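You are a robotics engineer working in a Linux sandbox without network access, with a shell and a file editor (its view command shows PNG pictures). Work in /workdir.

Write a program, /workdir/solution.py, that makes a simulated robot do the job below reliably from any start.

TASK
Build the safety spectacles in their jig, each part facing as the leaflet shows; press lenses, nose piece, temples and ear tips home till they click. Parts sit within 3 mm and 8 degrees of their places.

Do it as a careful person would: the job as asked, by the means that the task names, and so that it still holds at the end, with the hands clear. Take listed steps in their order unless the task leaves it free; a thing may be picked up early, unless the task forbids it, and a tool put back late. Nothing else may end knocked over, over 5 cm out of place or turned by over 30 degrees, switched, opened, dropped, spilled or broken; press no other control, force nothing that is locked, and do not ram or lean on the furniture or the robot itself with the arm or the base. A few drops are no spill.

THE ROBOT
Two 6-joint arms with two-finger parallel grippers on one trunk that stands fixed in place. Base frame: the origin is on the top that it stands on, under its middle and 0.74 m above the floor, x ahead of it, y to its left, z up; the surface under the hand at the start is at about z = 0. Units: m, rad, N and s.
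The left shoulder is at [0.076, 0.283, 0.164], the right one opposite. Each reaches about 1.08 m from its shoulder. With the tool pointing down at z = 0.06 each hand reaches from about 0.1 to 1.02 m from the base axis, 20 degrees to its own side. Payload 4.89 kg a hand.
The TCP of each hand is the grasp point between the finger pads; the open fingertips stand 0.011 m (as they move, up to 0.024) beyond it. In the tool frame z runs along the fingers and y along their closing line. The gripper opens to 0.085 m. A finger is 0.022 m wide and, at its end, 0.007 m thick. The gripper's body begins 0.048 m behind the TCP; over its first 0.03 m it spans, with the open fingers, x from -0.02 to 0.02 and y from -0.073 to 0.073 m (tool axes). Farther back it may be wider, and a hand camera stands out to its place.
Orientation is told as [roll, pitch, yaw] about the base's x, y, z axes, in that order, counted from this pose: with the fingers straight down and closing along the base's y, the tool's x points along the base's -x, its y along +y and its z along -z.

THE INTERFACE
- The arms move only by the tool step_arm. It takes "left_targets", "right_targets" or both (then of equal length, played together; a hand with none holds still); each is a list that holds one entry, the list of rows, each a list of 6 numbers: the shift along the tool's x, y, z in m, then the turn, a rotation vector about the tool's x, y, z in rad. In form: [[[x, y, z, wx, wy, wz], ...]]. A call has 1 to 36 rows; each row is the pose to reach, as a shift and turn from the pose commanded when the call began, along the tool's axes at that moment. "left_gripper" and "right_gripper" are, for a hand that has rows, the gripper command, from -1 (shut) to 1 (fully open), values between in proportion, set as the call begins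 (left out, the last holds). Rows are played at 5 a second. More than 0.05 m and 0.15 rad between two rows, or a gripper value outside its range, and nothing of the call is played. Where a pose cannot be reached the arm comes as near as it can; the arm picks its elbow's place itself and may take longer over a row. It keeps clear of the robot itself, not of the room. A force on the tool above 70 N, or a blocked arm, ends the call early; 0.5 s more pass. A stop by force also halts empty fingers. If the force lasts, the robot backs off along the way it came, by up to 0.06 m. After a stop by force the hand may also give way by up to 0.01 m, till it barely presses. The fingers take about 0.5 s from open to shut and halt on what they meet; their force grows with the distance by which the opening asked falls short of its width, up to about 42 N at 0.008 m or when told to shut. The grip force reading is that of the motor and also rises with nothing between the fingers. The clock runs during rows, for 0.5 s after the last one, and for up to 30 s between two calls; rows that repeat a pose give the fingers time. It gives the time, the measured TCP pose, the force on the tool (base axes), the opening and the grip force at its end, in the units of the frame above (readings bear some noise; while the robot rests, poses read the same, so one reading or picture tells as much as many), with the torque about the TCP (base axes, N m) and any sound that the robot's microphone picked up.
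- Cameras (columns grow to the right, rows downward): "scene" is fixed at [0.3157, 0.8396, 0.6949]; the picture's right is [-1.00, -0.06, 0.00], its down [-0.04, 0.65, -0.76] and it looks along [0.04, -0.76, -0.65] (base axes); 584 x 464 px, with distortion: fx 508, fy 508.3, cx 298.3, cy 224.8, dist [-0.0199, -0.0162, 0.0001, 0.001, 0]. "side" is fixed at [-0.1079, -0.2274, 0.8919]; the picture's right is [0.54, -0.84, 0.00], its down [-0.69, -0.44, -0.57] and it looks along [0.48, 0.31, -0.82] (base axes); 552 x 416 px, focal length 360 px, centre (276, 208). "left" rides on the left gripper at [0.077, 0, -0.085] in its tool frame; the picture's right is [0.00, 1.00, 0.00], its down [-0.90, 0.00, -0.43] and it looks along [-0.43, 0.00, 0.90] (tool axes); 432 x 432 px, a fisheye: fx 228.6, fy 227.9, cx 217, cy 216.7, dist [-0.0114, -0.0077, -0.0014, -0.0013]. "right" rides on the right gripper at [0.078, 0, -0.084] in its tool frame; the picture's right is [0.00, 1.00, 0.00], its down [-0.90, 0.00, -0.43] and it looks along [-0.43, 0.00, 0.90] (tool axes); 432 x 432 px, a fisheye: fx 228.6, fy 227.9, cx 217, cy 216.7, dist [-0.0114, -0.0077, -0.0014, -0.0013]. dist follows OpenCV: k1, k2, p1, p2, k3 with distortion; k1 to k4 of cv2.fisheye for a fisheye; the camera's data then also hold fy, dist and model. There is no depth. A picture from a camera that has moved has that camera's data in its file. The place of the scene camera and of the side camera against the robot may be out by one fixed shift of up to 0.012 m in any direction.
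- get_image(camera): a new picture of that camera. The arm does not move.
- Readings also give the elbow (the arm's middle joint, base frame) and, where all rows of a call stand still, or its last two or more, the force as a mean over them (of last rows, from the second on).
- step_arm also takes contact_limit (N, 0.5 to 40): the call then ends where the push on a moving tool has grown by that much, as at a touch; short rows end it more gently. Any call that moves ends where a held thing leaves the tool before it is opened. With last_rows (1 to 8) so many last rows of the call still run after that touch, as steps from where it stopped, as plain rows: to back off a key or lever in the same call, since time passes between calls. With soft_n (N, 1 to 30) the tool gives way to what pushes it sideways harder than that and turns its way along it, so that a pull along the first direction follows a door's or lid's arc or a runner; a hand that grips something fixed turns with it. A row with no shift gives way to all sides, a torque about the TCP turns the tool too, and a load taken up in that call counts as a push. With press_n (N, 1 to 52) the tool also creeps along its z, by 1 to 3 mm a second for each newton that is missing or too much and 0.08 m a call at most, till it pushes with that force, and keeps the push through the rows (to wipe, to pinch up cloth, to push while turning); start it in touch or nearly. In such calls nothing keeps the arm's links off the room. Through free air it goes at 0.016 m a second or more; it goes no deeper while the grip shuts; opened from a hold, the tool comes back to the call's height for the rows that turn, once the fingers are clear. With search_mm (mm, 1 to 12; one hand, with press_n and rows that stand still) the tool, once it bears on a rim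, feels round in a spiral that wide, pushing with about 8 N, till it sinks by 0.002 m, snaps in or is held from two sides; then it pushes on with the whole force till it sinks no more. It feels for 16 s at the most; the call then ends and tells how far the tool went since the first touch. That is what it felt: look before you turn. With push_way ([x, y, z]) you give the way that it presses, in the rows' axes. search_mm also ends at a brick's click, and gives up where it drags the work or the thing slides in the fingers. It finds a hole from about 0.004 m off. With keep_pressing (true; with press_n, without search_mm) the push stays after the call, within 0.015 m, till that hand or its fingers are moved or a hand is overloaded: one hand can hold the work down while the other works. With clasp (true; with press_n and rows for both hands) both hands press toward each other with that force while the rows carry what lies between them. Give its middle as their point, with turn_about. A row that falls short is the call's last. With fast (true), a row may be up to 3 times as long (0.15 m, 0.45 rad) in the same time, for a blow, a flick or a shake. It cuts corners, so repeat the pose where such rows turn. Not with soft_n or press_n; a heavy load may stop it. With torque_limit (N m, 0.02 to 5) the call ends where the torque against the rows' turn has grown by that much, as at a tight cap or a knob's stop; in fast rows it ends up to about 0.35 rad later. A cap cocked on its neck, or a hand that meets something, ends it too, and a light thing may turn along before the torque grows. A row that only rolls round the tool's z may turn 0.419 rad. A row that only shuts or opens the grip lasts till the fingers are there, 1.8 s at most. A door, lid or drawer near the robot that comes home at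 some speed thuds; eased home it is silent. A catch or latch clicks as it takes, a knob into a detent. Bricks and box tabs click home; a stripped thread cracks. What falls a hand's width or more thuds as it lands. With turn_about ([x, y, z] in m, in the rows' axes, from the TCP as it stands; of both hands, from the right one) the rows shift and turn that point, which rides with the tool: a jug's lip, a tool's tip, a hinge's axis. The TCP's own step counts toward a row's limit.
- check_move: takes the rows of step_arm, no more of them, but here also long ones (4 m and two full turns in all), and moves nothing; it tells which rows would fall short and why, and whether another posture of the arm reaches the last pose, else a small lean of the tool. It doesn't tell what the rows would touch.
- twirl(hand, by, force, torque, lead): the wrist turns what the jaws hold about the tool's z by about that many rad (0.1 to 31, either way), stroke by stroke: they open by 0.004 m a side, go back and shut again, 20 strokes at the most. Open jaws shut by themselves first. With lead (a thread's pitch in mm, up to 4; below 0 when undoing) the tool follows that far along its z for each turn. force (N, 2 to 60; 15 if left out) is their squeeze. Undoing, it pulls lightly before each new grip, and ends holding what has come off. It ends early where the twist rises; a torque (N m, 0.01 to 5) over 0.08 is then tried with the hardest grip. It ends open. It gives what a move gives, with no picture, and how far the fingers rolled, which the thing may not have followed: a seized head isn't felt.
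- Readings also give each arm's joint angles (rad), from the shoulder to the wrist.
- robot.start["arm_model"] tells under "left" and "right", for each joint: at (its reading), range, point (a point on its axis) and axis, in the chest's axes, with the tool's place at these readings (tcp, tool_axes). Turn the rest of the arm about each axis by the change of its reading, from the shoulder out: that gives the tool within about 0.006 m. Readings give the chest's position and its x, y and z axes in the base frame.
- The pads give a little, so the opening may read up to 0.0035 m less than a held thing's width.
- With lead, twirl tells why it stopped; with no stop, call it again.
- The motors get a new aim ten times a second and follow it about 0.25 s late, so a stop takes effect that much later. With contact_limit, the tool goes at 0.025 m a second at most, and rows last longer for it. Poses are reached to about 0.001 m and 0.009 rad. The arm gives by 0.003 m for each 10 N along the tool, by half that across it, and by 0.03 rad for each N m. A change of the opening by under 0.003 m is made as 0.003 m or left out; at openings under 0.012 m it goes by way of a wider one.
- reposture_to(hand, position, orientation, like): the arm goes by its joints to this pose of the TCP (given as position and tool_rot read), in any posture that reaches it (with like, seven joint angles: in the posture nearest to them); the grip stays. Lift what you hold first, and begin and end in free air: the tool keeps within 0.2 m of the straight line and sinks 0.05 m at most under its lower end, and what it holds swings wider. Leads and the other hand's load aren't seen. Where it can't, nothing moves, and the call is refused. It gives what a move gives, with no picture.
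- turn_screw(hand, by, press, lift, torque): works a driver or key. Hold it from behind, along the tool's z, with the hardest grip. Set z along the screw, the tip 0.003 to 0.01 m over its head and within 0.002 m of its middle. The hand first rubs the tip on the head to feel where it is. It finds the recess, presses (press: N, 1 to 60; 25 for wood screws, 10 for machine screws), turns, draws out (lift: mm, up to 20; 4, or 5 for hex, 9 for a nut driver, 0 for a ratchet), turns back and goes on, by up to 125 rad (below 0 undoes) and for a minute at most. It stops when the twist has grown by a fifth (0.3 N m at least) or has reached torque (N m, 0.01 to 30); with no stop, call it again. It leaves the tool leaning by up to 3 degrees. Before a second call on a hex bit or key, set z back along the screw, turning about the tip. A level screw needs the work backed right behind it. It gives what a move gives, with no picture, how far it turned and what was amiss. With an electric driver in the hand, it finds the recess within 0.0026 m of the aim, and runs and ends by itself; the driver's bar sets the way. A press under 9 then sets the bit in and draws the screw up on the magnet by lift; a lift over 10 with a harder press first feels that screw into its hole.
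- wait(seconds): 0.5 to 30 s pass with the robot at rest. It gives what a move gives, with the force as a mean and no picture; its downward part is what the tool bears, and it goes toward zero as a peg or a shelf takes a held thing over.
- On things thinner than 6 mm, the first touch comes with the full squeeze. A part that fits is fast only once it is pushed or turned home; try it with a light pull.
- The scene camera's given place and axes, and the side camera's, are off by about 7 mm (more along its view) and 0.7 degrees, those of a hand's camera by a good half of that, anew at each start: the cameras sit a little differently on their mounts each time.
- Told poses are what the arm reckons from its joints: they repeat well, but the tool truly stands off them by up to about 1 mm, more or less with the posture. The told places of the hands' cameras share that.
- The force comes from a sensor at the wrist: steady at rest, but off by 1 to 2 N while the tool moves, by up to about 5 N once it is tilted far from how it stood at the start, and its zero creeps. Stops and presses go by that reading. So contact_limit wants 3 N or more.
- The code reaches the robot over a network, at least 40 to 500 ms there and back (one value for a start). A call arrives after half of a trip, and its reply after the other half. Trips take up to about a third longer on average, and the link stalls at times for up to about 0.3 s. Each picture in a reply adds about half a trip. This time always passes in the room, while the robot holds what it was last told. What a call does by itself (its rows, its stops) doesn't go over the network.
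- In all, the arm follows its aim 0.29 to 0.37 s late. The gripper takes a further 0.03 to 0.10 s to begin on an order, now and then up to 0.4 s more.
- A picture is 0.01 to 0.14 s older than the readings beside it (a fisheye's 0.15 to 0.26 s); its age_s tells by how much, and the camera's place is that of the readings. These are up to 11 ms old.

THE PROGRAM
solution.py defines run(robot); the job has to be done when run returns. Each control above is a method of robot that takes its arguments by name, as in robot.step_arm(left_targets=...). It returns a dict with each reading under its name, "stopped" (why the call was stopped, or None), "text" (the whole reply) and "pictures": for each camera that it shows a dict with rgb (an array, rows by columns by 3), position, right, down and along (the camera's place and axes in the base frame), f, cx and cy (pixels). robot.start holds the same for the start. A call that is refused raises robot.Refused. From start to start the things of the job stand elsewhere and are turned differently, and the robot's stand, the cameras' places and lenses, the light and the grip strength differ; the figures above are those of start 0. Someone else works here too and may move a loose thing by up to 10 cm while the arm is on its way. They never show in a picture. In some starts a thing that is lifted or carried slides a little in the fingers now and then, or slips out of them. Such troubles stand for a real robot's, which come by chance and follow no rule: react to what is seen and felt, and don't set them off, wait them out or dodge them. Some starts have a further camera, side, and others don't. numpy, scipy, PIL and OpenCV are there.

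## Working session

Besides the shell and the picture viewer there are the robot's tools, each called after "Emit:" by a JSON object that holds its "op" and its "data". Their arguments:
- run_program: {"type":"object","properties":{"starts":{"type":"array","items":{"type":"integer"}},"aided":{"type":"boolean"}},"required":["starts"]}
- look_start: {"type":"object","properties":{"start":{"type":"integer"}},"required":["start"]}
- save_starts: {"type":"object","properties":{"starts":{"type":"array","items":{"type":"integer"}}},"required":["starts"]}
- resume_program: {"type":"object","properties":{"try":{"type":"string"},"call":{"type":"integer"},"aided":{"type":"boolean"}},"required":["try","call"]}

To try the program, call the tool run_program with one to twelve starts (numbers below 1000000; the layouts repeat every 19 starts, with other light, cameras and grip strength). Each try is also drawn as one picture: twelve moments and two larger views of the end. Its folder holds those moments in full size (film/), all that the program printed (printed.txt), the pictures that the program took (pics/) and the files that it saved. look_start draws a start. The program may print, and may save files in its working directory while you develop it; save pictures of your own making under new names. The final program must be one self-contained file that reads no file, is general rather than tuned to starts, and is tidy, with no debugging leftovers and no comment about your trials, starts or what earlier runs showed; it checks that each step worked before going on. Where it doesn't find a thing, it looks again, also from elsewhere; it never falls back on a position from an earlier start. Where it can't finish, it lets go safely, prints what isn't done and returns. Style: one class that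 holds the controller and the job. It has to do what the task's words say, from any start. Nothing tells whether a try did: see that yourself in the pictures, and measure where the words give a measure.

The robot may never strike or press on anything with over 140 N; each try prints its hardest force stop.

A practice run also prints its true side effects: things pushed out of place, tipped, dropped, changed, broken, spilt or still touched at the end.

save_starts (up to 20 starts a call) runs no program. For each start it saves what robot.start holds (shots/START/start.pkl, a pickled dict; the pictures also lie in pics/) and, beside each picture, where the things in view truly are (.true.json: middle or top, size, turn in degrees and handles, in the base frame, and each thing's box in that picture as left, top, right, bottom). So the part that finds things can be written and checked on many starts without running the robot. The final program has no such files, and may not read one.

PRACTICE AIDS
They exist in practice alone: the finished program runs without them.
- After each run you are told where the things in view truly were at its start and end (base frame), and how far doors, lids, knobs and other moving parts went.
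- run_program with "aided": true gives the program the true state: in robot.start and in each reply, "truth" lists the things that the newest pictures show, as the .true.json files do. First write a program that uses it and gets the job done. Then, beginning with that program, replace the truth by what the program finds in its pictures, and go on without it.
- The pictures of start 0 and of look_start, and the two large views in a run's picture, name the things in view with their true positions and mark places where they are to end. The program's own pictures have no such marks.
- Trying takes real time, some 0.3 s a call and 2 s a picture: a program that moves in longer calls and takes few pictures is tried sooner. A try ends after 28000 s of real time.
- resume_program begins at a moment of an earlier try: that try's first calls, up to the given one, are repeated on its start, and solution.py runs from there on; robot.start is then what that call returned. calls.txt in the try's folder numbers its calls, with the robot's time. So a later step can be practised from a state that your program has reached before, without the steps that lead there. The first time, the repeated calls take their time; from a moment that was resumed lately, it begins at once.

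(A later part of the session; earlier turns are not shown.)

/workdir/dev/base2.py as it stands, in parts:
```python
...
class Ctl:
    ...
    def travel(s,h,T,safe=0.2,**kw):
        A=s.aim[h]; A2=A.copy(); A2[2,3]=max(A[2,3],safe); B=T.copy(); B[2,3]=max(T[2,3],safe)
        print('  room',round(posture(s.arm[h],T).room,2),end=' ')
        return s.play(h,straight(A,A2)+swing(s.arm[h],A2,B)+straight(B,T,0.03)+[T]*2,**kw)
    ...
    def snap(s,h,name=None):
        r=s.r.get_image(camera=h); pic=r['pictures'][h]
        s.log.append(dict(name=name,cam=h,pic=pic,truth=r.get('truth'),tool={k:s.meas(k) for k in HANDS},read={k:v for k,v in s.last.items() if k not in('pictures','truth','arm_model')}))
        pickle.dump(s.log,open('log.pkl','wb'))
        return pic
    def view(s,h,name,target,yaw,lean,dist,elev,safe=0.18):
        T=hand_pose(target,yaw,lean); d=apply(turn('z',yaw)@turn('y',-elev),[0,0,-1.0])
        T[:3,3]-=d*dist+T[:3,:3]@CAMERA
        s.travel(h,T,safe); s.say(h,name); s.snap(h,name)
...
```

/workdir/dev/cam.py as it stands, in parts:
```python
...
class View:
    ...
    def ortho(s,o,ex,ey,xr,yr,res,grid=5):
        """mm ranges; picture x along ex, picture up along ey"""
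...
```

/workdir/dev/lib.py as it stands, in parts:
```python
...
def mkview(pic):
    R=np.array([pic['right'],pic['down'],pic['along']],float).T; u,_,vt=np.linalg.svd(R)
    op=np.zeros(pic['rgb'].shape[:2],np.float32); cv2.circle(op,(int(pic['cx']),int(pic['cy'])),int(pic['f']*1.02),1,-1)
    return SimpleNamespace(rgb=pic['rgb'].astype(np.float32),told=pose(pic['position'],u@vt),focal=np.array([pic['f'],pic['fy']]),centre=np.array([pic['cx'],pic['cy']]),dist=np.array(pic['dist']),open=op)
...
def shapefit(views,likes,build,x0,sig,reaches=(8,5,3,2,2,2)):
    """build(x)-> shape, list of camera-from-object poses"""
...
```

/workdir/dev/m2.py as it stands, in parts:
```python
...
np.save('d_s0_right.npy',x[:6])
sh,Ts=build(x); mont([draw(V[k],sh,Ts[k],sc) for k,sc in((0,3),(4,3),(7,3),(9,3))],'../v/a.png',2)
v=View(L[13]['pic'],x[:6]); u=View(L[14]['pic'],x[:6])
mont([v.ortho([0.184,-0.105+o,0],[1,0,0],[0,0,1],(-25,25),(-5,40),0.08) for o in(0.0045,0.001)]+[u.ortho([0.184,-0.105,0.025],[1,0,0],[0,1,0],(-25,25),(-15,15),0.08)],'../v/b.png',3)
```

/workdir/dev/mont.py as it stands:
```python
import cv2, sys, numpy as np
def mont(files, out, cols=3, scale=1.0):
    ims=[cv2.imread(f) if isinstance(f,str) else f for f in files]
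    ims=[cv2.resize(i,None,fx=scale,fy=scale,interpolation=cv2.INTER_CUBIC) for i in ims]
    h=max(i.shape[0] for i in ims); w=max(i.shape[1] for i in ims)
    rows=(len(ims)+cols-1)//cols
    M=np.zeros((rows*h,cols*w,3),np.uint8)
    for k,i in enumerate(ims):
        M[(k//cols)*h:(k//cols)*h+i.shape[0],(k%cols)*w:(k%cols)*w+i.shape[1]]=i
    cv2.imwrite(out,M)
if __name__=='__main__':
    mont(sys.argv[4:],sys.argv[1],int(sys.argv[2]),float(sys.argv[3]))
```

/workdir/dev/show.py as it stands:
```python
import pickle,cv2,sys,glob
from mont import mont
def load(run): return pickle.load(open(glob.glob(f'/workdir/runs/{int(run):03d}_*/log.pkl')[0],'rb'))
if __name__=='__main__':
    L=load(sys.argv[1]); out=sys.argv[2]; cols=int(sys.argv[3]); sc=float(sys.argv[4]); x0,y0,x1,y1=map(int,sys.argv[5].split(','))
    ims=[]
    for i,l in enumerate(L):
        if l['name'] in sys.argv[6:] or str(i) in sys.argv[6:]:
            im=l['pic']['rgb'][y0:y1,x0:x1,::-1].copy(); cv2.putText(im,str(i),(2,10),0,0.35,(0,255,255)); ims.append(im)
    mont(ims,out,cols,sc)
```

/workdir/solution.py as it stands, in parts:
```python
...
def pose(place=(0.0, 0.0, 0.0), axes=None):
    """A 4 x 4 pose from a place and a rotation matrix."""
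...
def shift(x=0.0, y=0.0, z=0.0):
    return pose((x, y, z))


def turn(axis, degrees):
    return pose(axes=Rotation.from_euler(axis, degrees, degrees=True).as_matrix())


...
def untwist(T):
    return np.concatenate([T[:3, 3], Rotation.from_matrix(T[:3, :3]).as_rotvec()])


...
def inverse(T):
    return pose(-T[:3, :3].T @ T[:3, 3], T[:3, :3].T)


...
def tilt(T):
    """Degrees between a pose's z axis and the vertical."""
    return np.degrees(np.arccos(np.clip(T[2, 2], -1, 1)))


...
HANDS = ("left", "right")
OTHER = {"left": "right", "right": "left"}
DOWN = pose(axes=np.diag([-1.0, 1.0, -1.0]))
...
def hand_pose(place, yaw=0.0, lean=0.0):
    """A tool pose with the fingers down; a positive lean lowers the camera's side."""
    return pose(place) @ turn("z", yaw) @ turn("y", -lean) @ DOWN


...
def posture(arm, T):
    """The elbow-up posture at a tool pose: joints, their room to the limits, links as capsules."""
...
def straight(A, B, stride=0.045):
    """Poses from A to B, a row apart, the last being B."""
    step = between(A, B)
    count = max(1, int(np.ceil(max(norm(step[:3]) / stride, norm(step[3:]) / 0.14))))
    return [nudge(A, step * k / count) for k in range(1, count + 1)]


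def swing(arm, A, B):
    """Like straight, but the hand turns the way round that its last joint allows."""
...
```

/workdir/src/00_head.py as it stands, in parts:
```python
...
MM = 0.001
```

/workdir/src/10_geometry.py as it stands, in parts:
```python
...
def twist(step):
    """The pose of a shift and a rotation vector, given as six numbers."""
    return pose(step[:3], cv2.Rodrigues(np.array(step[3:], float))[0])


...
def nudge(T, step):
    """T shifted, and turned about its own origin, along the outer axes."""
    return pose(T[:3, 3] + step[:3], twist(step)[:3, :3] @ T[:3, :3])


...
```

Emit:
{"op": "run_program", "data": {"starts": [0,1,2,3,4,5,6], "aided": true}}

```text
start 0: the program ran to its end; ended at 165 s after 71 calls; force stops 0; side effects: none; picture: runs/005_start0/film.png
truly, at the start (base frame, m): side shield middle [0.184, -0.105, 0.017], turned 89.0 degrees; side shield middle [0.18, 0.041, 0.017], turned -112.0 degrees; nose piece middle [0.222, 0.096, 0.006], turned 90.0 degrees; safety lens middle [0.348, 0.402, 0.025], turned -109.0 degrees; safety frame temple middle [0.315, -0.035, 0.066], turned -111.0 degrees; ear tip middle [0.267, -0.145, 0.034], turned -111.0 degrees; safety lens middle [0.319, 0.317, 0.025], turned -109.0 degrees; safety frame temple middle [0.383, -0.061, 0.066], turned -111.0 degrees; ear tip middle [0.335, -0.171, 0.034], turned -111.0 degrees; leaflet middle [0.555, 0.065, 0.133], turned -92.0 degrees; sealed screw box middle [0.67, 0.674, 0.105], turned -86.0 degrees; temple holder middle [0.325, -0.103, 0.015], turned -111.0 degrees; sealed poly bag box middle [0.68, -0.37, 0.035], turned -93.0 degrees
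truly, at the end (base frame, m): side shield middle [0.184, -0.105, 0.017], turned 89.0 degrees; side shield middle [0.18, 0.041, 0.017], turned -112.0 degrees; nose piece middle [0.222, 0.096, 0.006], turned 90.0 degrees; safety lens middle [0.348, 0.402, 0.025], turned -109.0 degrees; safety frame temple middle [0.315, -0.035, 0.066], turned -111.0 degrees; ear tip middle [0.267, -0.145, 0.034], turned -111.0 degrees; safety lens middle [0.319, 0.317, 0.025], turned -109.0 degrees; safety frame temple middle [0.383, -0.061, 0.066], turned -111.0 degrees; ear tip middle [0.335, -0.171, 0.034], turned -111.0 degrees; sealed screw box middle [0.67, 0.674, 0.105], turned -86.0 degrees; sealed poly bag box middle [0.68, -0.37, 0.035], turned -93.0 degrees; lens rest middle [0.305, 0.369, 0.011], turned -109.0 degrees
  room 0.7   room 0.7   room 0.7   room 0.7   room 0.69   room 0.69   room 0.44   room 0.44   room 0.22   room 0.7   room 0.7   room 0.7   room 0.41   room 0.41   room 0.41   room 0.7   room 0.7   room 0.7   room 0.7   room 0.69   room 0.7   room 0.7   room 0.7   room 0.7   room 0.7   room 0.7   room 0.7   room 0.7   room 0.7   room 0.7   room 0.7   room 0.7   room 0.7   room 0.7   room 0.7

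start 1: the program ran to its end; ended at 146 s after 69 calls; force stops 0; side effects: none; picture: runs/005_start1/film.png
truly, at the start (base frame, m): side shield middle [0.187, -0.292, 0.017], turned 57.0 degrees; side shield middle [0.398, -0.237, 0.029], turned 99.0 degrees; nose piece middle [0.196, 0.229, 0.006], turned 166.0 degrees; safety lens middle [0.425, 0.196, 0.025], turned -98.0 degrees; safety frame temple middle [0.368, -0.196, 0.066], turned -88.0 degrees; ear tip middle [0.367, -0.316, 0.034], turned -88.0 degrees; safety lens middle [0.412, 0.107, 0.025], turned -98.0 degrees; safety frame temple middle [0.44, -0.193, 0.066], turned -88.0 degrees; ear tip middle [0.439, -0.313, 0.034], turned -88.0 degrees; leaflet middle [0.633, -0.019, 0.133], turned -89.0 degrees; sealed poly bag box middle [0.68, -0.57, 0.035], turned -93.0 degrees; lens rest middle [0.389, 0.156, 0.011], turned -98.0 degrees; temple holder middle [0.404, -0.255, 0.015], turned -88.0 degrees; safety frame front middle [0.3, -0.05, 0.03], turned -90.0 degrees
truly, at the end (base frame, m): side shield middle [0.187, -0.292, 0.017], turned 57.0 degrees; side shield middle [0.398, -0.237, 0.029], turned 99.0 degrees; nose piece middle [0.196, 0.229, 0.006], turned 166.0 degrees; safety lens middle [0.425, 0.196, 0.025], turned -98.0 degrees; safety frame temple middle [0.368, -0.196, 0.066], turned -88.0 degrees; ear tip middle [0.367, -0.316, 0.034], turned -88.0 degrees; safety lens middle [0.412, 0.107, 0.025], turned -98.0 degrees; safety frame temple middle [0.44, -0.193, 0.066], turned -88.0 degrees; ear tip middle [0.439, -0.313, 0.034], turned -88.0 degrees; safety frame bench lamp switch middle [0.737, 0.603, 0.341], turned to 20.0 degrees (shut 0.0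, open 20.0); sealed screw box middle [0.67, 0.474, 0.105], turned -86.0 degrees; sealed screw box middle [0.67, 0.48, 0.035], turned -93.0 degrees; sealed poly bag box middle [0.68, -0.57, 0.035], turned -93.0 degrees; temple holder middle [0.404, -0.255, 0.015], turned -88.0 degrees
truly, parts that move: safety frame bench lamp switch turns from 0 (shut) to 20 (open) degrees: 20 at the start, 20 to 20 on the way, 20 at the end
  room 0.7   room 0.7   room 0.7   room 0.7   room 0.69   room 0.7   room 0.7   room 0.7   room 0.66   room 0.7   resync None 0.0514 23.2
  room 0.7   resync None 0.0528 76.6
  room 0.7   resync None 0.0427 145.8
  room 0.7   room 0.7   room 0.7   room 0.7   room 0.7   room 0.7   room 0.7   room 0.69   room 0.7   room 0.64   room 0.64   room 0.43   room 0.62   room 0.62   room 0.62   room 0.7   resync None 0.0411 13.7
  room 0.7   resync None 0.0347 70.4
  room 0.7   resync None 0.0286 147.3
  room 0.63   room 0.63   room 0.63   room 0.7   room 0.7

start 2: the program ran to its end; ended at 140 s after 70 calls; force stops 0; side effects: none; picture: runs/005_start2/film.png
truly, at the start (base frame, m): side shield middle [0.146, -0.092, 0.017], turned 86.0 degrees; side shield middle [0.173, -0.237, 0.017], turned 172.0 degrees; nose piece middle [0.409, 0.082, 0.006], turned -84.0 degrees; safety lens middle [0.341, 0.319, 0.025], turned -94.0 degrees; safety frame temple middle [0.243, -0.132, 0.066], turned -87.0 degrees; ear tip middle [0.242, -0.253, 0.034], turned -87.0 degrees; safety lens middle [0.335, 0.23, 0.025], turned -94.0 degrees; safety frame temple middle [0.315, -0.129, 0.066], turned -87.0 degrees; ear tip middle [0.314, -0.249, 0.034], turned -87.0 degrees; leaflet middle [0.563, 0.019, 0.133], turned -87.0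 degrees; sealed poly bag box middle [0.63, -0.47, 0.035], turned -93.0 degrees; temple holder middle [0.279, -0.191, 0.015], turned -87.0 degrees; lens rest middle [0.308, 0.276, 0.011], turned -94.0 degrees
truly, at the end (base frame, m): side shield middle [0.146, -0.092, 0.017], turned 86.0 degrees; side shield middle [0.173, -0.237, 0.017], turned 172.0 degrees; nose piece middle [0.409, 0.082, 0.006], turned -84.0 degrees; safety lens middle [0.341, 0.319, 0.025], turned -94.0 degrees; safety frame temple middle [0.243, -0.132, 0.066], turned -87.0 degrees; ear tip middle [0.242, -0.253, 0.034], turned -87.0 degrees; safety lens middle [0.335, 0.23, 0.025], turned -94.0 degrees; safety frame temple middle [0.315, -0.129, 0.066], turned -87.0 degrees; ear tip middle [0.314, -0.249, 0.034], turned -87.0 degrees; sealed screw box middle [0.62, 0.574, 0.105], turned -86.0 degrees; sealed poly bag box middle [0.63, -0.47, 0.035], turned -93.0 degrees; sealed screw box middle [0.62, 0.58, 0.035], turned -93.0 degrees
  room 0.7   room 0.7   room 0.7   room 0.7   room 0.69   room 0.7   room 0.57   room 0.57   room 0.36   room 0.7   room 0.7   room 0.7   room 0.7   resync None 0.0128 16.9
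  room 0.7   resync None 0.0611 19.0
  room 0.7   resync None 0.0556 109.2
  room 0.7   room 0.7   room 0.7   room 0.46   room 0.46   room 0.46   room 0.7   room 0.7   room 0.7   room 0.7   room 0.69   room 0.7   room 0.7   room 0.7   room 0.6   room 0.51   room 0.51   room 0.51   room 0.7   room 0.7

start 3: the program ran to its end; ended at 91 s after 67 calls; force stops 0; side effects: none; picture: runs/005_start3/film.png
truly, at the start (base frame, m): side shield middle [0.228, -0.349, 0.017], turned -124.0 degrees; side shield middle [0.396, -0.042, 0.017], turned -8.0 degrees; nose piece middle [0.196, 0.031, 0.006], turned 82.0 degrees; safety lens middle [0.224, 0.247, 0.025], turned -74.0 degrees; safety frame temple middle [0.346, -0.159, 0.066], turned -88.0 degrees; ear tip middle [0.345, -0.28, 0.034], turned -88.0 degrees; safety lens middle [0.249, 0.161, 0.025], turned -74.0 degrees; safety frame temple middle [0.418, -0.157, 0.066], turned -88.0 degrees; ear tip middle [0.416, -0.277, 0.034], turned -88.0 degrees; leaflet middle [0.619, 0.064, 0.133], turned -93.0 degrees; sealed poly bag box middle [0.68, -0.52, 0.035], turned -93.0 degrees; temple holder middle [0.382, -0.218, 0.015], turned -88.0 degrees; safety frame front middle [0.3, 0.0, 0.03], turned -90.0 degrees
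truly, at the end (base frame, m): side shield middle [0.228, -0.349, 0.017], turned -124.0 degrees; side shield middle [0.396, -0.042, 0.017], turned -8.0 degrees; nose piece middle [0.196, 0.031, 0.006], turned 82.0 degrees; safety lens middle [0.224, 0.247, 0.025], turned -74.0 degrees; safety frame temple middle [0.346, -0.159, 0.066], turned -88.0 degrees; ear tip middle [0.345, -0.28, 0.034], turned -88.0 degrees; safety lens middle [0.249, 0.161, 0.025], turned -74.0 degrees; safety frame temple middle [0.418, -0.157, 0.066], turned -88.0 degrees; ear tip middle [0.416, -0.277, 0.034], turned -88.0 degrees; temple holder middle [0.382, -0.218, 0.015], turned -88.0 degrees; sealed poly bag box middle [0.68, -0.52, 0.035], turned -93.0 degrees; safety frame front middle [0.3, 0.0, 0.03], turned -90.0 degrees
  room 0.7   room 0.7   room 0.7   room 0.7   room 0.69   room 0.7   room 0.7   room 0.7   room 0.54   room 0.65   room 0.65   resync None 0.0102 65.9
  room 0.65   resync None 0.0007 150.2
  room 0.43   resync None 0.5451 12.9
  room 0.43   resync None 0.5178 79.4
  room 0.43   resync None 0.3138 97.0
  room -0.05   room 0.7   resync None 0.7823 0.8
  room 0.7   resync None 0.2226 15.0
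  room 0.7   resync None 0.3273 15.0
  room 0.69   resync None 0.4646 15.0
  room 0.7   resync None 0.5945 63.9
  room 0.7   resync None 0.5436 19.6
  room 0.7   resync None 0.5411 127.8
  room 0.54   resync None 0.5867 63.3
  room 0.7   resync None 0.4572 51.5
  room 0.7   resync None 0.4572 48.5
  room 0.7   resync None 0.4521 148.5
  room 0.7   resync None 0.5926 26.7
  room 0.7   resync None 0.5926 73.3
  room 0.7   resync None 0.4474 132.0
  room 0.63   resync None 0.3248 67.8
  room 0.63   resync None 0.3248 32.2
  room 0.63   resync None 0.3086 125.3
  room 0.7   resync None 0.1725 0.2
  room 0.7

start 4: the program ran to its end; ended at 151 s after 70 calls; force stops 0; side effects: none; picture: runs/005_start4/film.png
truly, at the start (base frame, m): side shield middle [0.174, 0.228, 0.005], turned 139.0 degrees; side shield middle [0.266, -0.138, 0.017], turned 1.0 degrees; nose piece middle [0.42, 0.379, 0.006], turned 163.0 degrees; safety lens middle [0.259, 0.379, 0.025], turned -94.0 degrees; safety frame temple middle [0.131, -0.114, 0.066], turned -67.0 degrees; ear tip middle [0.173, -0.227, 0.034], turned -67.0 degrees; safety lens middle [0.252, 0.289, 0.025], turned -94.0 degrees; safety frame temple middle [0.197, -0.086, 0.066], turned -67.0 degrees; ear tip middle [0.239, -0.199, 0.034], turned -67.0 degrees; leaflet middle [0.532, 0.065, 0.133], turned -96.0 degrees; sealed screw box middle [0.57, 0.624, 0.105], turned -86.0 degrees; safety frame bench lamp switch middle [0.637, 0.753, 0.341], turned to 20.0 degrees (shut 0.0, open 20.0); sealed screw box middle [0.57, 0.63, 0.035], turned -93.0 degrees; safety frame front middle [0.2, 0.1, 0.03], turned -90.0 degrees; steel test ball middle [0.194, 0.492, 0.012], turned -75.0 degrees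; lens rest middle [0.226, 0.336, 0.011], turned -94.0 degrees
truly, at the end (base frame, m): side shield middle [0.174, 0.228, 0.005], turned 139.0 degrees; side shield middle [0.266, -0.138, 0.017], turned 1.0 degrees; nose piece middle [0.42, 0.379, 0.006], turned 163.0 degrees; safety lens middle [0.259, 0.379, 0.025], turned -94.0 degrees; safety frame temple middle [0.131, -0.114, 0.066], turned -67.0 degrees; ear tip middle [0.173, -0.227, 0.034], turned -67.0 degrees; safety lens middle [0.252, 0.289, 0.025], turned -94.0 degrees; safety frame temple middle [0.197, -0.086, 0.066], turned -67.0 degrees; ear tip middle [0.239, -0.199, 0.034], turned -67.0 degrees; safety frame bench lamp switch middle [0.637, 0.753, 0.341], turned to 20.0 degrees (shut 0.0, open 20.0); sealed screw box middle [0.57, 0.624, 0.105], turned -86.0 degrees; sealed poly bag box middle [0.58, -0.42, 0.035], turned -93.0 degrees; sealed screw box middle [0.57, 0.63, 0.035], turned -93.0 degrees
truly, parts that move: safety frame bench lamp switch turns from 0 (shut) to 20 (open) degrees: 20 at the start, 20 to 20 on the way, 20 at the end
  room 0.7   room 0.7   room 0.7   room 0.7   room 0.69   room 0.69   room 0.41   room 0.41   room 0.19   room 0.7   room 0.7   room 0.7   room 0.57   room 0.57   room 0.57   room 0.2   room 0.2   resync None 0.0007 87.5
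  room 0.2   resync None 0.0005 137.0
  room 0.7   room 0.7   room 0.7   room 0.7   room 0.69   room 0.7   room 0.7   room 0.7   room 0.69   room 0.7   resync None 0.0688 62.5
  room 0.7   resync None 0.069 40.7
  room 0.7   resync None 0.069 139.0
  room 0.47   room 0.47   room 0.47   room 0.7   room 0.7

start 5: the program ran to its end; ended at 172 s after 73 calls; force stops 0; side effects: none; picture: runs/005_start5/film.png
truly, at the start (base frame, m): side shield middle [0.103, 0.067, 0.017], turned -160.0 degrees; side shield middle [0.272, 0.107, 0.005], turned 146.0 degrees; nose piece middle [0.316, 0.162, 0.006], turned -111.0 degrees; safety lens middle [0.235, 0.313, 0.025], turned -106.0 degrees; safety frame temple middle [0.142, -0.194, 0.066], turned -59.0 degrees; ear tip middle [0.197, -0.301, 0.034], turned -59.0 degrees; safety lens middle [0.21, 0.226, 0.025], turned -106.0 degrees; safety frame temple middle [0.204, -0.158, 0.066], turned -59.0 degrees; ear tip middle [0.259, -0.264, 0.034], turned -59.0 degrees; sealed screw box middle [0.57, 0.574, 0.105], turned -86.0 degrees; sealed screw box middle [0.57, 0.58, 0.035], turned -93.0 degrees; leaflet middle [0.501, -0.025, 0.133], turned -93.0 degrees; sealed poly bag box middle [0.58, -0.47, 0.035], turned -93.0 degrees
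truly, at the end (base frame, m): side shield middle [0.103, 0.067, 0.017], turned -160.0 degrees; side shield middle [0.272, 0.107, 0.005], turned 146.0 degrees; nose piece middle [0.316, 0.162, 0.006], turned -111.0 degrees; safety lens middle [0.235, 0.313, 0.025], turned -106.0 degrees; safety frame temple middle [0.142, -0.194, 0.066], turned -59.0 degrees; ear tip middle [0.197, -0.301, 0.034], turned -59.0 degrees; safety lens middle [0.21, 0.226, 0.025], turned -106.0 degrees; safety frame temple middle [0.204, -0.158, 0.066], turned -59.0 degrees; ear tip middle [0.259, -0.264, 0.034], turned -59.0 degrees; safety frame bench lamp switch middle [0.637, 0.703, 0.341], turned to 20.0 degrees (shut 0.0, open 20.0); sealed screw box middle [0.57, 0.574, 0.105], turned -86.0 degrees; sealed poly bag box middle [0.58, -0.47, 0.035], turned -93.0 degrees; sealed screw box middle [0.57, 0.58, 0.035], turned -93.0 degrees
truly, parts that move: safety frame bench lamp switch turns from 0 (shut) to 20 (open) degrees: 20 at the start, 20 to 20 on the way, 20 at the end
  room 0.7   room 0.7   room 0.7   room 0.7   room 0.69   room 0.7   room 0.52   room 0.52   room 0.31   room 0.24   room 0.24   resync None 0.0008 72.1
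  room 0.24   resync None 0.0007 148.6
  room 0.7   room 0.7   room 0.7   room 0.7   room 0.69   room 0.7   room 0.7   room 0.7   room 0.56   room 0.7   room 0.7   room 0.7   room 0.7   room 0.7   room 0.7   room 0.7   room 0.7   room 0.7   room 0.39   room 0.39   room 0.39   room 0.7   room 0.7

start 6: the program ran to its end; ended at 178 s after 71 calls; force stops 0; side effects: none; picture: runs/005_start6/film.png
truly, at the start (base frame, m): side shield middle [0.346, 0.04, 0.025], turned 167.0 degrees; side shield middle [0.462, -0.197, 0.004], turned 125.0 degrees; nose piece middle [0.45, 0.1, 0.006], turned -51.0 degrees; safety lens middle [0.266, 0.306, 0.025], turned -86.0 degrees; safety frame temple middle [0.299, -0.173, 0.066], turned -57.0 degrees; ear tip middle [0.359, -0.277, 0.034], turned -57.0 degrees; safety lens middle [0.272, 0.216, 0.025], turned -86.0 degrees; safety frame temple middle [0.359, -0.134, 0.066], turned -57.0 degrees; ear tip middle [0.419, -0.238, 0.034], turned -57.0 degrees; sealed poly bag box middle [0.68, -0.47, 0.035], turned -93.0 degrees; sealed screw box middle [0.67, 0.574, 0.105], turned -86.0 degrees; leaflet middle [0.595, 0.024, 0.133], turned -87.0 degrees; sealed screw box middle [0.67, 0.58, 0.035], turned -93.0 degrees; temple holder middle [0.359, -0.205, 0.015], turned -57.0 degrees; steel test ball middle [0.275, 0.406, 0.012], turned -128.0 degrees; odds tin middle [0.275, 0.406, 0.009], turned -128.0 degrees
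truly, at the end (base frame, m): side shield middle [0.346, 0.04, 0.025], turned 167.0 degrees; side shield middle [0.462, -0.197, 0.004], turned 125.0 degrees; nose piece middle [0.45, 0.1, 0.006], turned -51.0 degrees; safety lens middle [0.266, 0.306, 0.025], turned -86.0 degrees; safety frame temple middle [0.299, -0.173, 0.066], turned -57.0 degrees; ear tip middle [0.359, -0.277, 0.034], turned -57.0 degrees; safety lens middle [0.272, 0.216, 0.025], turned -86.0 degrees; safety frame temple middle [0.359, -0.134, 0.066], turned -57.0 degrees; ear tip middle [0.419, -0.238, 0.034], turned -57.0 degrees; sealed screw box middle [0.67, 0.574, 0.105], turned -86.0 degrees; sealed poly bag box middle [0.68, -0.47, 0.035], turned -93.0 degrees; sealed screw box middle [0.67, 0.58, 0.035], turned -93.0 degrees
  room 0.7   room 0.7   room 0.7   room 0.7   room 0.69   room 0.7   room 0.64   room 0.64   room 0.43   room 0.7   room 0.7   room 0.7   room 0.7   room 0.7   room 0.7   room 0.4   room 0.4   room 0.4   room 0.7   room 0.7   room 0.7   room 0.7   room 0.69   room 0.7   room 0.7   room 0.7   room 0.66   room 0.7   room 0.7   room 0.7   room 0.6   room 0.6   room 0.6   room 0.7   room 0.7
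```

```bash
cd /workdir; cat > dev/e5.py <<'E'
def run(robot):
    c=Ctl(robot); c.say=lambda *a: None
    park={'left':hand_pose([0.5,0.46,0.40]),'right':hand_pose([0.5,-0.42,0.40])}
    for h in HANDS: c.travel(h,park[h],0.36)
    def chk(h,way):
        t=time.time()
        r=robot.check_move(**{h+'_targets':[[untwist(inverse(c.aim[h])@T).tolist() for T in way]]})
        print(h,np.round(way[-1][:3,3],3),{k:v for k,v in r.items() if k!='text'},repr(r['text']),round(time.time()-t,2))
    chk('right',[hand_pose([0.3,-0.1,0.2]),hand_pose([0.3,-0.1,0.03])])
    chk('left',[hand_pose([0.187,-0.292,0.175],-80)])
    chk('left',[hand_pose([0.3,0.1,0.2],-60),hand_pose([0.174,0.228,0.175],-60),hand_pose([0.174,0.228,0.03],-60)])
    chk('right',[hand_pose([0.2,0.03,0.2],60),hand_pose([0.085,0.027,0.2],120),hand_pose([0.085,0.027,0.03],120)])
    chk('right',[hand_pose([0.25,-0.2,0.2],0),hand_pose([0.228,-0.349,0.2],0),hand_pose([0.228,-0.349,0.04],0)])
E
cat src/00* src/10* src/20* dev/base2.py dev/e5.py > solution.py; cd dev; python3 - <<'E'
from lib import *
import pickle
for s in (1,2,3,4,5):
    L=pickle.load(open(f'../runs/005_start{s}/log.pkl','rb'))
    for i,l in enumerate(L):
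        T=l['tool'][l['cam']]
        if l['name'] not in('survey','calib') and (tilt(T@DOWN)>1 or abs(T[2,3]-0.17)>0.007) and not(s==3 and i>14): print(s,i,l['name'],l['cam'],T[:3,3],l['read'][l['cam']+'_joint angles'],[x for x in l['read']['text'].split('\n') if not x.startswith(('left','right','chest','time'))])
E
```

```text
1 7 side shield left [ 0.2126 -0.2474  0.1748] [1.148, 0.457, 0.0, 1.468, 1.993, 1.571, -1.592] []
1 8 side shield left [ 0.2129 -0.2472  0.1757] [1.148, 0.456, 0.0, 1.468, 1.991, 1.571, -1.581] []
1 9 side shield left [ 0.2129 -0.2473  0.1756] [1.148, 0.456, 0.0, 1.468, 1.991, 1.571, -1.581] []
4 23 side shield right [0.1955 0.1633 0.1745] [1.098, 0.209, 0.0, 1.869, 2.299, 1.525, 0.382] []
4 24 side shield right [0.1956 0.1632 0.1746] [1.098, 0.209, 0.0, 1.869, 2.299, 1.524, 0.382] []
4 25 side shield right [0.1953 0.1632 0.1753] [1.098, 0.208, 0.0, 1.869, 2.295, 1.524, 0.382] []
```

Emit:
{"op": "run_program", "data": {"starts": [0]}}

```text
start 0: the program ran to its end; ended at 7 s after 7 calls; force stops 0; side effects: none; picture: runs/006_start0/film.png
truly, at the start (base frame, m): side shield middle [0.184, -0.105, 0.017], turned 89.0 degrees; side shield middle [0.18, 0.041, 0.017], turned -112.0 degrees; nose piece middle [0.222, 0.096, 0.006], turned 90.0 degrees; safety lens middle [0.348, 0.402, 0.025], turned -109.0 degrees; safety frame temple middle [0.315, -0.035, 0.066], turned -111.0 degrees; ear tip middle [0.267, -0.145, 0.034], turned -111.0 degrees; safety lens middle [0.319, 0.317, 0.025], turned -109.0 degrees; safety frame temple middle [0.383, -0.061, 0.066], turned -111.0 degrees; ear tip middle [0.335, -0.171, 0.034], turned -111.0 degrees; leaflet middle [0.555, 0.065, 0.133], turned -92.0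 degrees; sealed screw box middle [0.67, 0.674, 0.105], turned -86.0 degrees; temple holder middle [0.325, -0.103, 0.015], turned -111.0 degrees; sealed poly bag box middle [0.68, -0.37, 0.035], turned -93.0 degrees
truly, at the end (base frame, m): side shield middle [0.184, -0.105, 0.017], turned 89.0 degrees; side shield middle [0.18, 0.041, 0.017], turned -112.0 degrees; nose piece middle [0.222, 0.096, 0.006], turned 90.0 degrees; safety lens middle [0.348, 0.402, 0.025], turned -109.0 degrees; safety frame temple middle [0.315, -0.035, 0.066], turned -111.0 degrees; ear tip middle [0.267, -0.145, 0.034], turned -111.0 degrees; safety lens middle [0.319, 0.317, 0.025], turned -109.0 degrees; safety frame temple middle [0.383, -0.061, 0.066], turned -111.0 degrees; ear tip middle [0.335, -0.171, 0.034], turned -111.0 degrees; sealed screw box middle [0.67, 0.674, 0.105], turned -86.0 degrees; sealed poly bag box middle [0.68, -0.37, 0.035], turned -93.0 degrees; lens rest middle [0.305, 0.369, 0.011], turned -109.0 degrees
  room 0.7   room 0.7 right [ 0.3  -0.1   0.03] {'stopped': None, 'every row is in reach': '', 'pictures': {}} 'every row is in reach' 0.37
left [ 0.187 -0.292  0.175] {'stopped': None, 'left hand would fall short': 'row 1 (row 1: the arm would meet the other arm; short by 0.101 m and 0.175 rad; no clear posture reaches the last pose from here)', 'pictures': {}} 'left hand would fall short: row 1 (row 1: the arm would meet the other arm; short by 0.101 m and 0.175 rad; no clear posture reaches the last pose from here)' 0.22
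left [0.174 0.228 0.03 ] {'stopped': None, 'left hand would fall short': "row 3 (row 3: the arm would meet the robot's body; short by 0.026 m and 0.0 rad; no clear posture reaches the last pose from here; it does with the tool turned by [0.07, 0.244, 0.0] rad about the base axes)", 'pictures': {}} "left hand would fall short: row 3 (row 3: the arm would meet the robot's body; short by 0.026 m and 0.0 rad; no clear posture reaches the last pose from here; it does with the tool turned by [0.07, 0.244, 0.0] rad about the base axes)" 0.19
right [0.085 0.027 0.03 ] {'stopped': None, 'right hand would fall short': "row 3 (row 3: the arm would meet the robot's body; short by 0.061 m and 0.0 rad; no clear posture reaches the last pose from here)", 'pictures': {}} "right hand would fall short: row 3 (row 3: the arm would meet the robot's body; short by 0.061 m and 0.0 rad; no clear posture reaches the last pose from here)" 0.21
right [ 0.228 -0.349  0.04 ] {'stopped': None, 'right hand would fall short': "row 3 (row 3: the arm would meet the robot's body; short by 0.11 m and 0.0 rad; no clear posture reaches the last pose from here; it does with the tool turned by [-0.524, 0.0, 0.0] rad about the base axes)", 'pictures': {}} "right hand would fall short: row 3 (row 3: the arm would meet the robot's body; short by 0.11 m and 0.0 rad; no clear posture reaches the last pose from here; it does with the tool turned by [-0.524, 0.0, 0.0] rad about the base axes)" 0.19
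```

```bash
cd /workdir
cat > dev/e6.py <<'E'
def run(robot):
    c=Ctl(robot); c.say=lambda *a: None
    park={'left':hand_pose([0.5,0.40,0.42]),'right':hand_pose([0.5,-0.36,0.42])}
    for h in HANDS: c.travel(h,park[h],0.36)
    rng=np.random.default_rng(0); out=[]
    for h in HANDS:
        c.travel(h,hand_pose([0.36,0.15 if h=='left' else -0.15,0.3]),0.36); n=0
        while n<330:
            P=rng.uniform([0.05,-0.42,0.02],[0.3,0.42,0.05]); a=rng.uniform(-180,180)
            T=pose(P)@turn('z',a)@turn('y',rng.uniform(0,50))@turn('z',rng.uniform(-180,180))@DOWN
            way=straight(shift(z=0.2)@T,T,0.02)
            if min(posture(c.arm[h],Q).room for Q in way)<0.03: continue
            if min(norm(P[:2]-q) for q in([0,0],[0.06,.33],[0.06,-.33]))>0.17: continue
            top=shift(z=0.2)@T; sw=swing(c.arm[h],c.aim[h],top); rows=sw[::-3][::-1]+[T]
            r=robot.check_move(**{h+'_targets':[[untwist(inverse(c.aim[h])@Q).tolist() for Q in rows]]})
            out.append((h,rows,r['text'],c.aim[OTHER[h]])); n+=1
        if h=='right':
            for p,yaw,lean in(([0.2,-0.17,0.12],120,30),([0.17,0.0,0.2],180,10),([0.2,0.1,0.12],190,30)):
                c.travel(h,hand_pose(p,yaw,lean),0.3); c.snap(h,'pole')
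            c.travel(h,hand_pose([0.3,-0.1,0.3],30),0.3)
            c.view(h,'nose',[0.222,0.096,0.008],90,20,0.08,30); c.view(h,'nose',[0.222,0.096,0.008],-90,35,0.07,55); c.view(h,'nose',[0.222,0.096,0.008],0,20,0.08,20);c.view(h,'nose',[0.222,0.096,0.008],180,30,0.08,55)
            c.view(h,'tip',[0.337,-0.172,0.035],-111,30,0.09,60,0.22); c.view(h,'tip',[0.337,-0.172,0.035],69,35,0.1,65,0.22); c.view(h,'tip',[0.337,-0.172,0.035],-21,30,0.09,50,0.22)
            c.view(h,'temple',[0.315,-0.035,0.09],-111,30,0.15,70,0.22); c.view(h,'temple',[0.315,-0.035,0.09],-21,10,0.15,50,0.22)
            c.view(h,'lens',[0.319,0.317,0.025],-19,35,0.08,60,0.22); c.view(h,'lens',[0.319,0.317,0.025],71,35,0.08,60,0.22)
            c.travel(h,hand_pose([0.36,-0.15,0.3]),0.3)
        c.travel(h,park[h],0.36)
    pickle.dump(out,open('checks.pkl','wb'))
E
sed -i "s/print('  room'.*$/pass/" dev/base2.py
cat src/00* src/10* src/20* dev/base2.py dev/e6.py > solution.py
```

```text
(no output)
```

Emit:
{"op": "run_program", "data": {"starts": [0]}}

```text
start 0: the program ran to its end; ended at 270 s after 709 calls; force stops 0; side effects: none; picture: runs/007_start0/film.png
truly, at the start (base frame, m): side shield middle [0.184, -0.105, 0.017], turned 89.0 degrees; side shield middle [0.18, 0.041, 0.017], turned -112.0 degrees; nose piece middle [0.222, 0.096, 0.006], turned 90.0 degrees; safety lens middle [0.348, 0.402, 0.025], turned -109.0 degrees; safety frame temple middle [0.315, -0.035, 0.066], turned -111.0 degrees; ear tip middle [0.267, -0.145, 0.034], turned -111.0 degrees; safety lens middle [0.319, 0.317, 0.025], turned -109.0 degrees; safety frame temple middle [0.383, -0.061, 0.066], turned -111.0 degrees; ear tip middle [0.335, -0.171, 0.034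], turned -111.0 degrees; leaflet middle [0.555, 0.065, 0.133], turned -92.0 degrees; sealed screw box middle [0.67, 0.674, 0.105], turned -86.0 degrees; temple holder middle [0.325, -0.103, 0.015], turned -111.0 degrees; sealed poly bag box middle [0.68, -0.37, 0.035], turned -93.0 degrees
truly, at the end (base frame, m): side shield middle [0.184, -0.105, 0.017], turned 89.0 degrees; side shield middle [0.181, 0.039, 0.017], turned -111.0 degrees; nose piece middle [0.222, 0.096, 0.006], turned 90.0 degrees; safety lens middle [0.348, 0.402, 0.025], turned -109.0 degrees; safety frame temple middle [0.315, -0.035, 0.066], turned -111.0 degrees; ear tip middle [0.267, -0.145, 0.034], turned -111.0 degrees; safety lens middle [0.319, 0.317, 0.025], turned -109.0 degrees; safety frame temple middle [0.383, -0.061, 0.066], turned -111.0 degrees; ear tip middle [0.335, -0.171, 0.034], turned -111.0 degrees; sealed poly bag box middle [0.68, -0.37, 0.035], turned -93.0 degrees
  resync None 0.0183 3.2
  resync None 0.0149 3.3
  resync None 0.0396 0.2
```

```bash
cd /workdir/dev; cat > m6.py <<'E'
from lib import *
L=load(7); d=np.load('d_s0_right.npy')
g=lambda im:(255*(im/255.)**0.6).astype(np.uint8)
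ims=[g(L[i]['pic']['rgb'][:,:,::-1]) for i in (0,2,7,10)]
mont(ims,'../v/a.png',4,1.1)
ims=[g(View(L[0]['pic'],d).ortho([0,0,0],[-1,0,0],[0,0,1],(-130,130),(-10,250),0.5,20)),g(View(L[2]['pic'],d).ortho([0.0,0,0],[0,1,0],[0,0,1],(-130,130),(-10,250),0.5,20))]
import pickle,collections,re
C=pickle.load(open('../runs/007_start0/checks.pkl','rb'))
print(collections.Counter(re.sub(r'[-\d.]+','',c[2].split(';')[0])[-45:] for c in C))
ims=[View(L[i]['pic'],d).ortho(o,ex,ey,xr,yr,0.1) for i,o,ex,ey,xr,yr in(
 (5,[0.222,0.096,0.014],[0,-1,0],[1,0,0],(-20,20),(-25,25)),(4,[0.222,0.102,0.0],[1,0,0],[0,0,1],(-25,25),(-10,30)),
 (7,[0.3406,-0.173,0.012],[0.934,-0.358,0],[0,0,1],(-30,15),(-5,50)),(11+1,[0.319,0.317,0.021],[-.326,-.946,0],[0,0,1],(-30,30),(-20,25)))]
mont(ims,'../v/b.png',4,0.8)
E
python3 m6.py
```

```text
Counter({'every row is in reach': 197, 'ow ,  (row : the arm would meet the other arm': 124, ' , ,  (row : the arm would meet the other arm': 123, "w  (row : the arm would meet the robot's body": 93, 'row : joint  at its end ( is at the shoulder)': 60, ' row  (row : the arm would meet the other arm': 32, ",  (row : the arm would meet the robot's body": 31})
```

View /workdir/v/a.png

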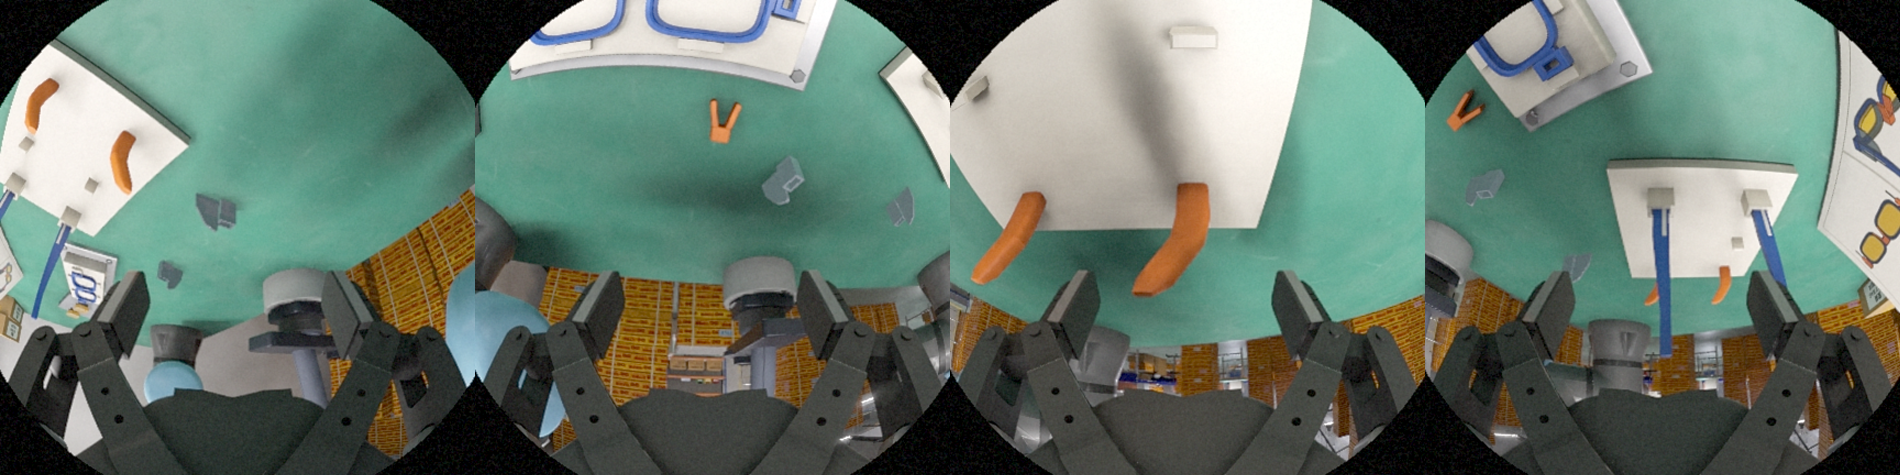

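View /workdir/v/b.png

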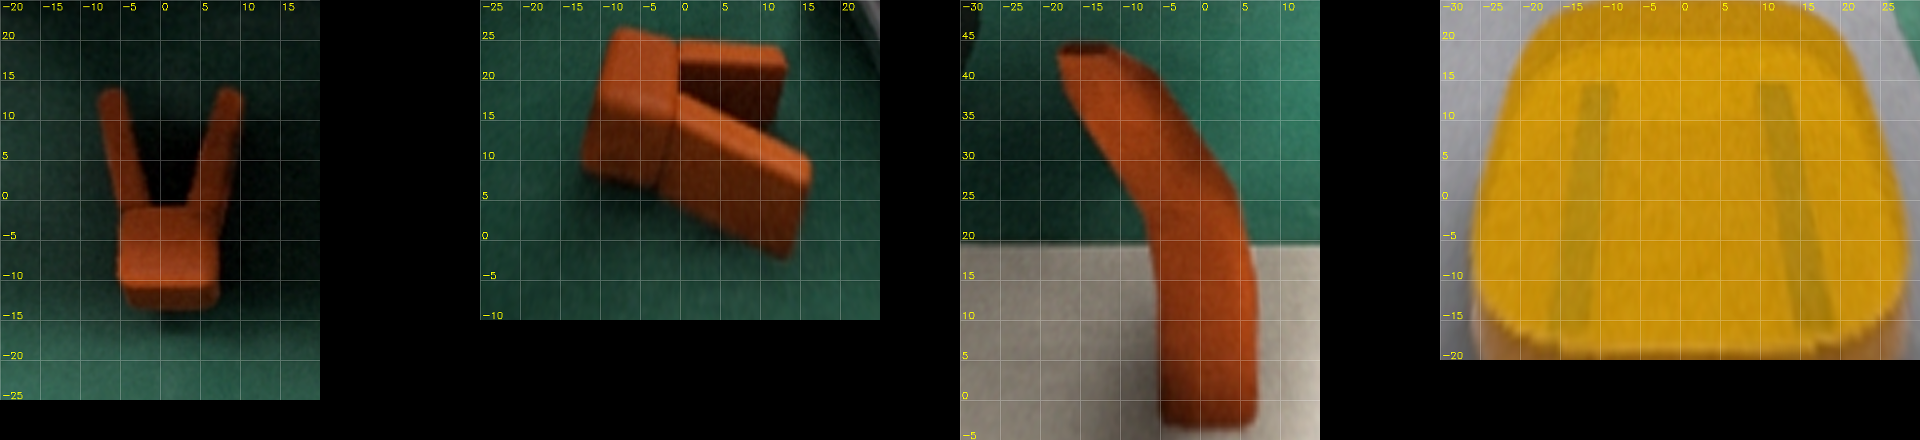

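```bash
cd /workdir/dev; cat > m7.py <<'E'
from lib import *
import pickle
def blue(rgb):
    a=rgb+6; return np.clip((np.log(a[...,2]/np.maximum(a[...,0],a[...,1]))-0.1)/0.3,0,1).astype(np.float32)
def box(x0,x1,y0,y1,z0,z1): return np.array(list(itertools.product((x0,x1),(y0,y1),(z0,z1))))*MM
def oval(a,b,z,e,n=32):
    t=(np.arange(n)+.5)*2*np.pi/n; c,s=np.cos(t),np.sin(t); c,s=np.sign(c)*abs(c)**.8,np.sign(s)*abs(s)**.8; r=(abs(c)**e+abs(s)**e)**(-1/e)
    return np.c_[a*r*c,b*r*s,np.full(n,z)]*MM
P=dict(cx=33,ao=27.8,bo=20.5,eo=3.45,ai=22.9,bi=15.5,ei=3.9,z1=5.6,zl=.8,sx0=61.4,sx1=71.6,sy0=1,sy1=17,sz=7.6,by0=2.8,by1=15.2,bz=5.8,ly0=1,ly1=14.2)
def frame(p):
    out=[]
    for sg in(-1,1):
        o=np.array([sg*p.cx*MM,0,0])
        wall=np.stack([oval(p.ao,p.bo,0,p.eo),oval(p.ao,p.bo,p.z1,p.eo),oval(p.ai,p.bi,p.zl,p.ei),oval(p.ai,p.bi,0,p.ei)],1)+o
        for k in range(32): out+= [np.r_[wall[k],wall[k-1]]]
        out+=[box(sg*p.sx0,sg*p.sx1,p.sy0,p.sy1,0,p.sz),box(sg*58,sg*63,p.ly0,p.ly1,0,5)]
    return out+[box(-8.5,8.5,p.by0,p.by1,0,p.bz)]
M={}; allp=[]
for s in range(7):
    L=pickle.load(open(f'../runs/005_start{s}/log.pkl','rb'))
    F=[t for l in L for t in l['truth'] if t['name']=='safety frame front'][0]['centre']
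    for h in HANDS:
        if s==3 and h=='right': continue
        ls=[l for l in L if l['cam']==h and (l['name']=='calib' or l['name']=='survey' and abs(l['tool'][h][1,3]-F[1])<0.25)]
        V=[mkview(l['pic']) for l in ls]; B=[blue(v.rgb) for v in V]
        def build(x):
            p=SimpleNamespace(**dict(zip(P,x[12:] if len(x)>12 else P.values()))); T=nudge(shift(F[0],F[1],.026)@turn('z',-90),x[6:12])
            return frame(p),[inverse(v.told@twist(x[:6]))@T for v in V]
        x,_=shapefit(V,B,build,np.zeros(12),np.r_[[.005]*3,[.01]*3,[.003]*3,[.003]*3],(20,14,8,5,3))
        x,sd=shapefit(V,B,build,np.r_[x,list(P.values())],np.r_[[.005]*3,[.01]*3,[.003]*3,[.003]*3,[1]*len(P)],(2,2,2))
        print(s,h,np.round(x[:12]*1000,1)); M[s,h]=x[:12]; allp.append(x[12:])
print({k:(round(float(a),2),round(float(b),2)) for k,a,b in zip(P,np.median(allp,0),np.std(allp,0))})
pickle.dump(M,open('mounts.pkl','wb'))
E
time python3 m7.py | grep -v median
```

```text
0 left [-2.9  0.2  0.7 -2.8  2.2  0.3 -0.  -0.9  0.5 -0.2  9.1 -0.5]
0 right [ 1.7  5.4  5.3 -5.6  2.   4.6  0.7 -1.2  0.2  1.4  1.8 -0.4]
1 left [ 0.5 -1.  10.7 -7.7  6.7  0.1 -0.6  0.9 -0.2 -0.5  1.9 -0.5]
1 right [-0.3 -1.1  6.2 -5.4  1.2 -1.7 -1.5 -0.3  0.5 -0.3  8.9  0.2]
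2 left [-1.4 -0.6  3.1 -2.3  7.4 -0.3 -0.5 -0.9 -0.2  0.8  0.3  1. ]
2 right [ 2.3  1.8  1.8 -0.9  0.9  7.3 -0.2 -1.4  0.1 -1.1  2.8 -1.5]
3 left [ 0.4  3.2  8.5 -0.1  3.8 -0.5 -0.5 -1.1 -0.1 -0.   1.3 -0.8]
4 left [-2.3 -0.2 -7.  -0.9  0.1 -2.3 -1.1 -0.2 -0.6  2.2  4.8 -1.7]
4 right [-4.8  1.7  2.  -2.9  3.7 -3.3 -0.1 -1.6  0.1 -2.  -0.2 -0. ]
5 left [ 0.4 -1.4  0.5  2.5 -4.5 -2.1  0.6 -0.5  0.2  3.3  1.9  2.4]
5 right [-1.3 -1.  -1.8  5.  -6.4  2.9  1.   0.7  0.9  1.3 -0.4 -0.5]
6 left [ 2.8  1.3 15.8  1.3  0.7 -6.7  0.1  0.6 -0.3  2.4  4.5  0.1]
6 right [ 1.1 -3.7 -4.3 -8.7  9.  -4.9 -1.2  1.2  0.2  1.7  2.5  2.1]
{'cx': (32.87, 0.12), 'ao': (27.76, 0.1), 'bo': (20.56, 0.11), 'eo': (3.47, 0.06), 'ai': (23.0, 0.08), 'bi': (15.56, 0.06), 'ei': (3.65, 0.02), 'z1': (4.94, 0.1), 'zl': (1.57, 0.29), 'sx0': (61.46, 0.17), 'sx1': (71.46, 0.24), 'sy0': (1.01, 0.04), 'sy1': (16.89, 0.07), 'sz': (7.37, 0.3), 'by0': (2.77, 0.06), 'by1': (15.09, 0.08), 'bz': (5.61, 0.19), 'ly0': (0.89, 0.08), 'ly1': (14.2, 0.1)}
real	0m9.182s
user	0m12.903s
sys	0m0.169s
```

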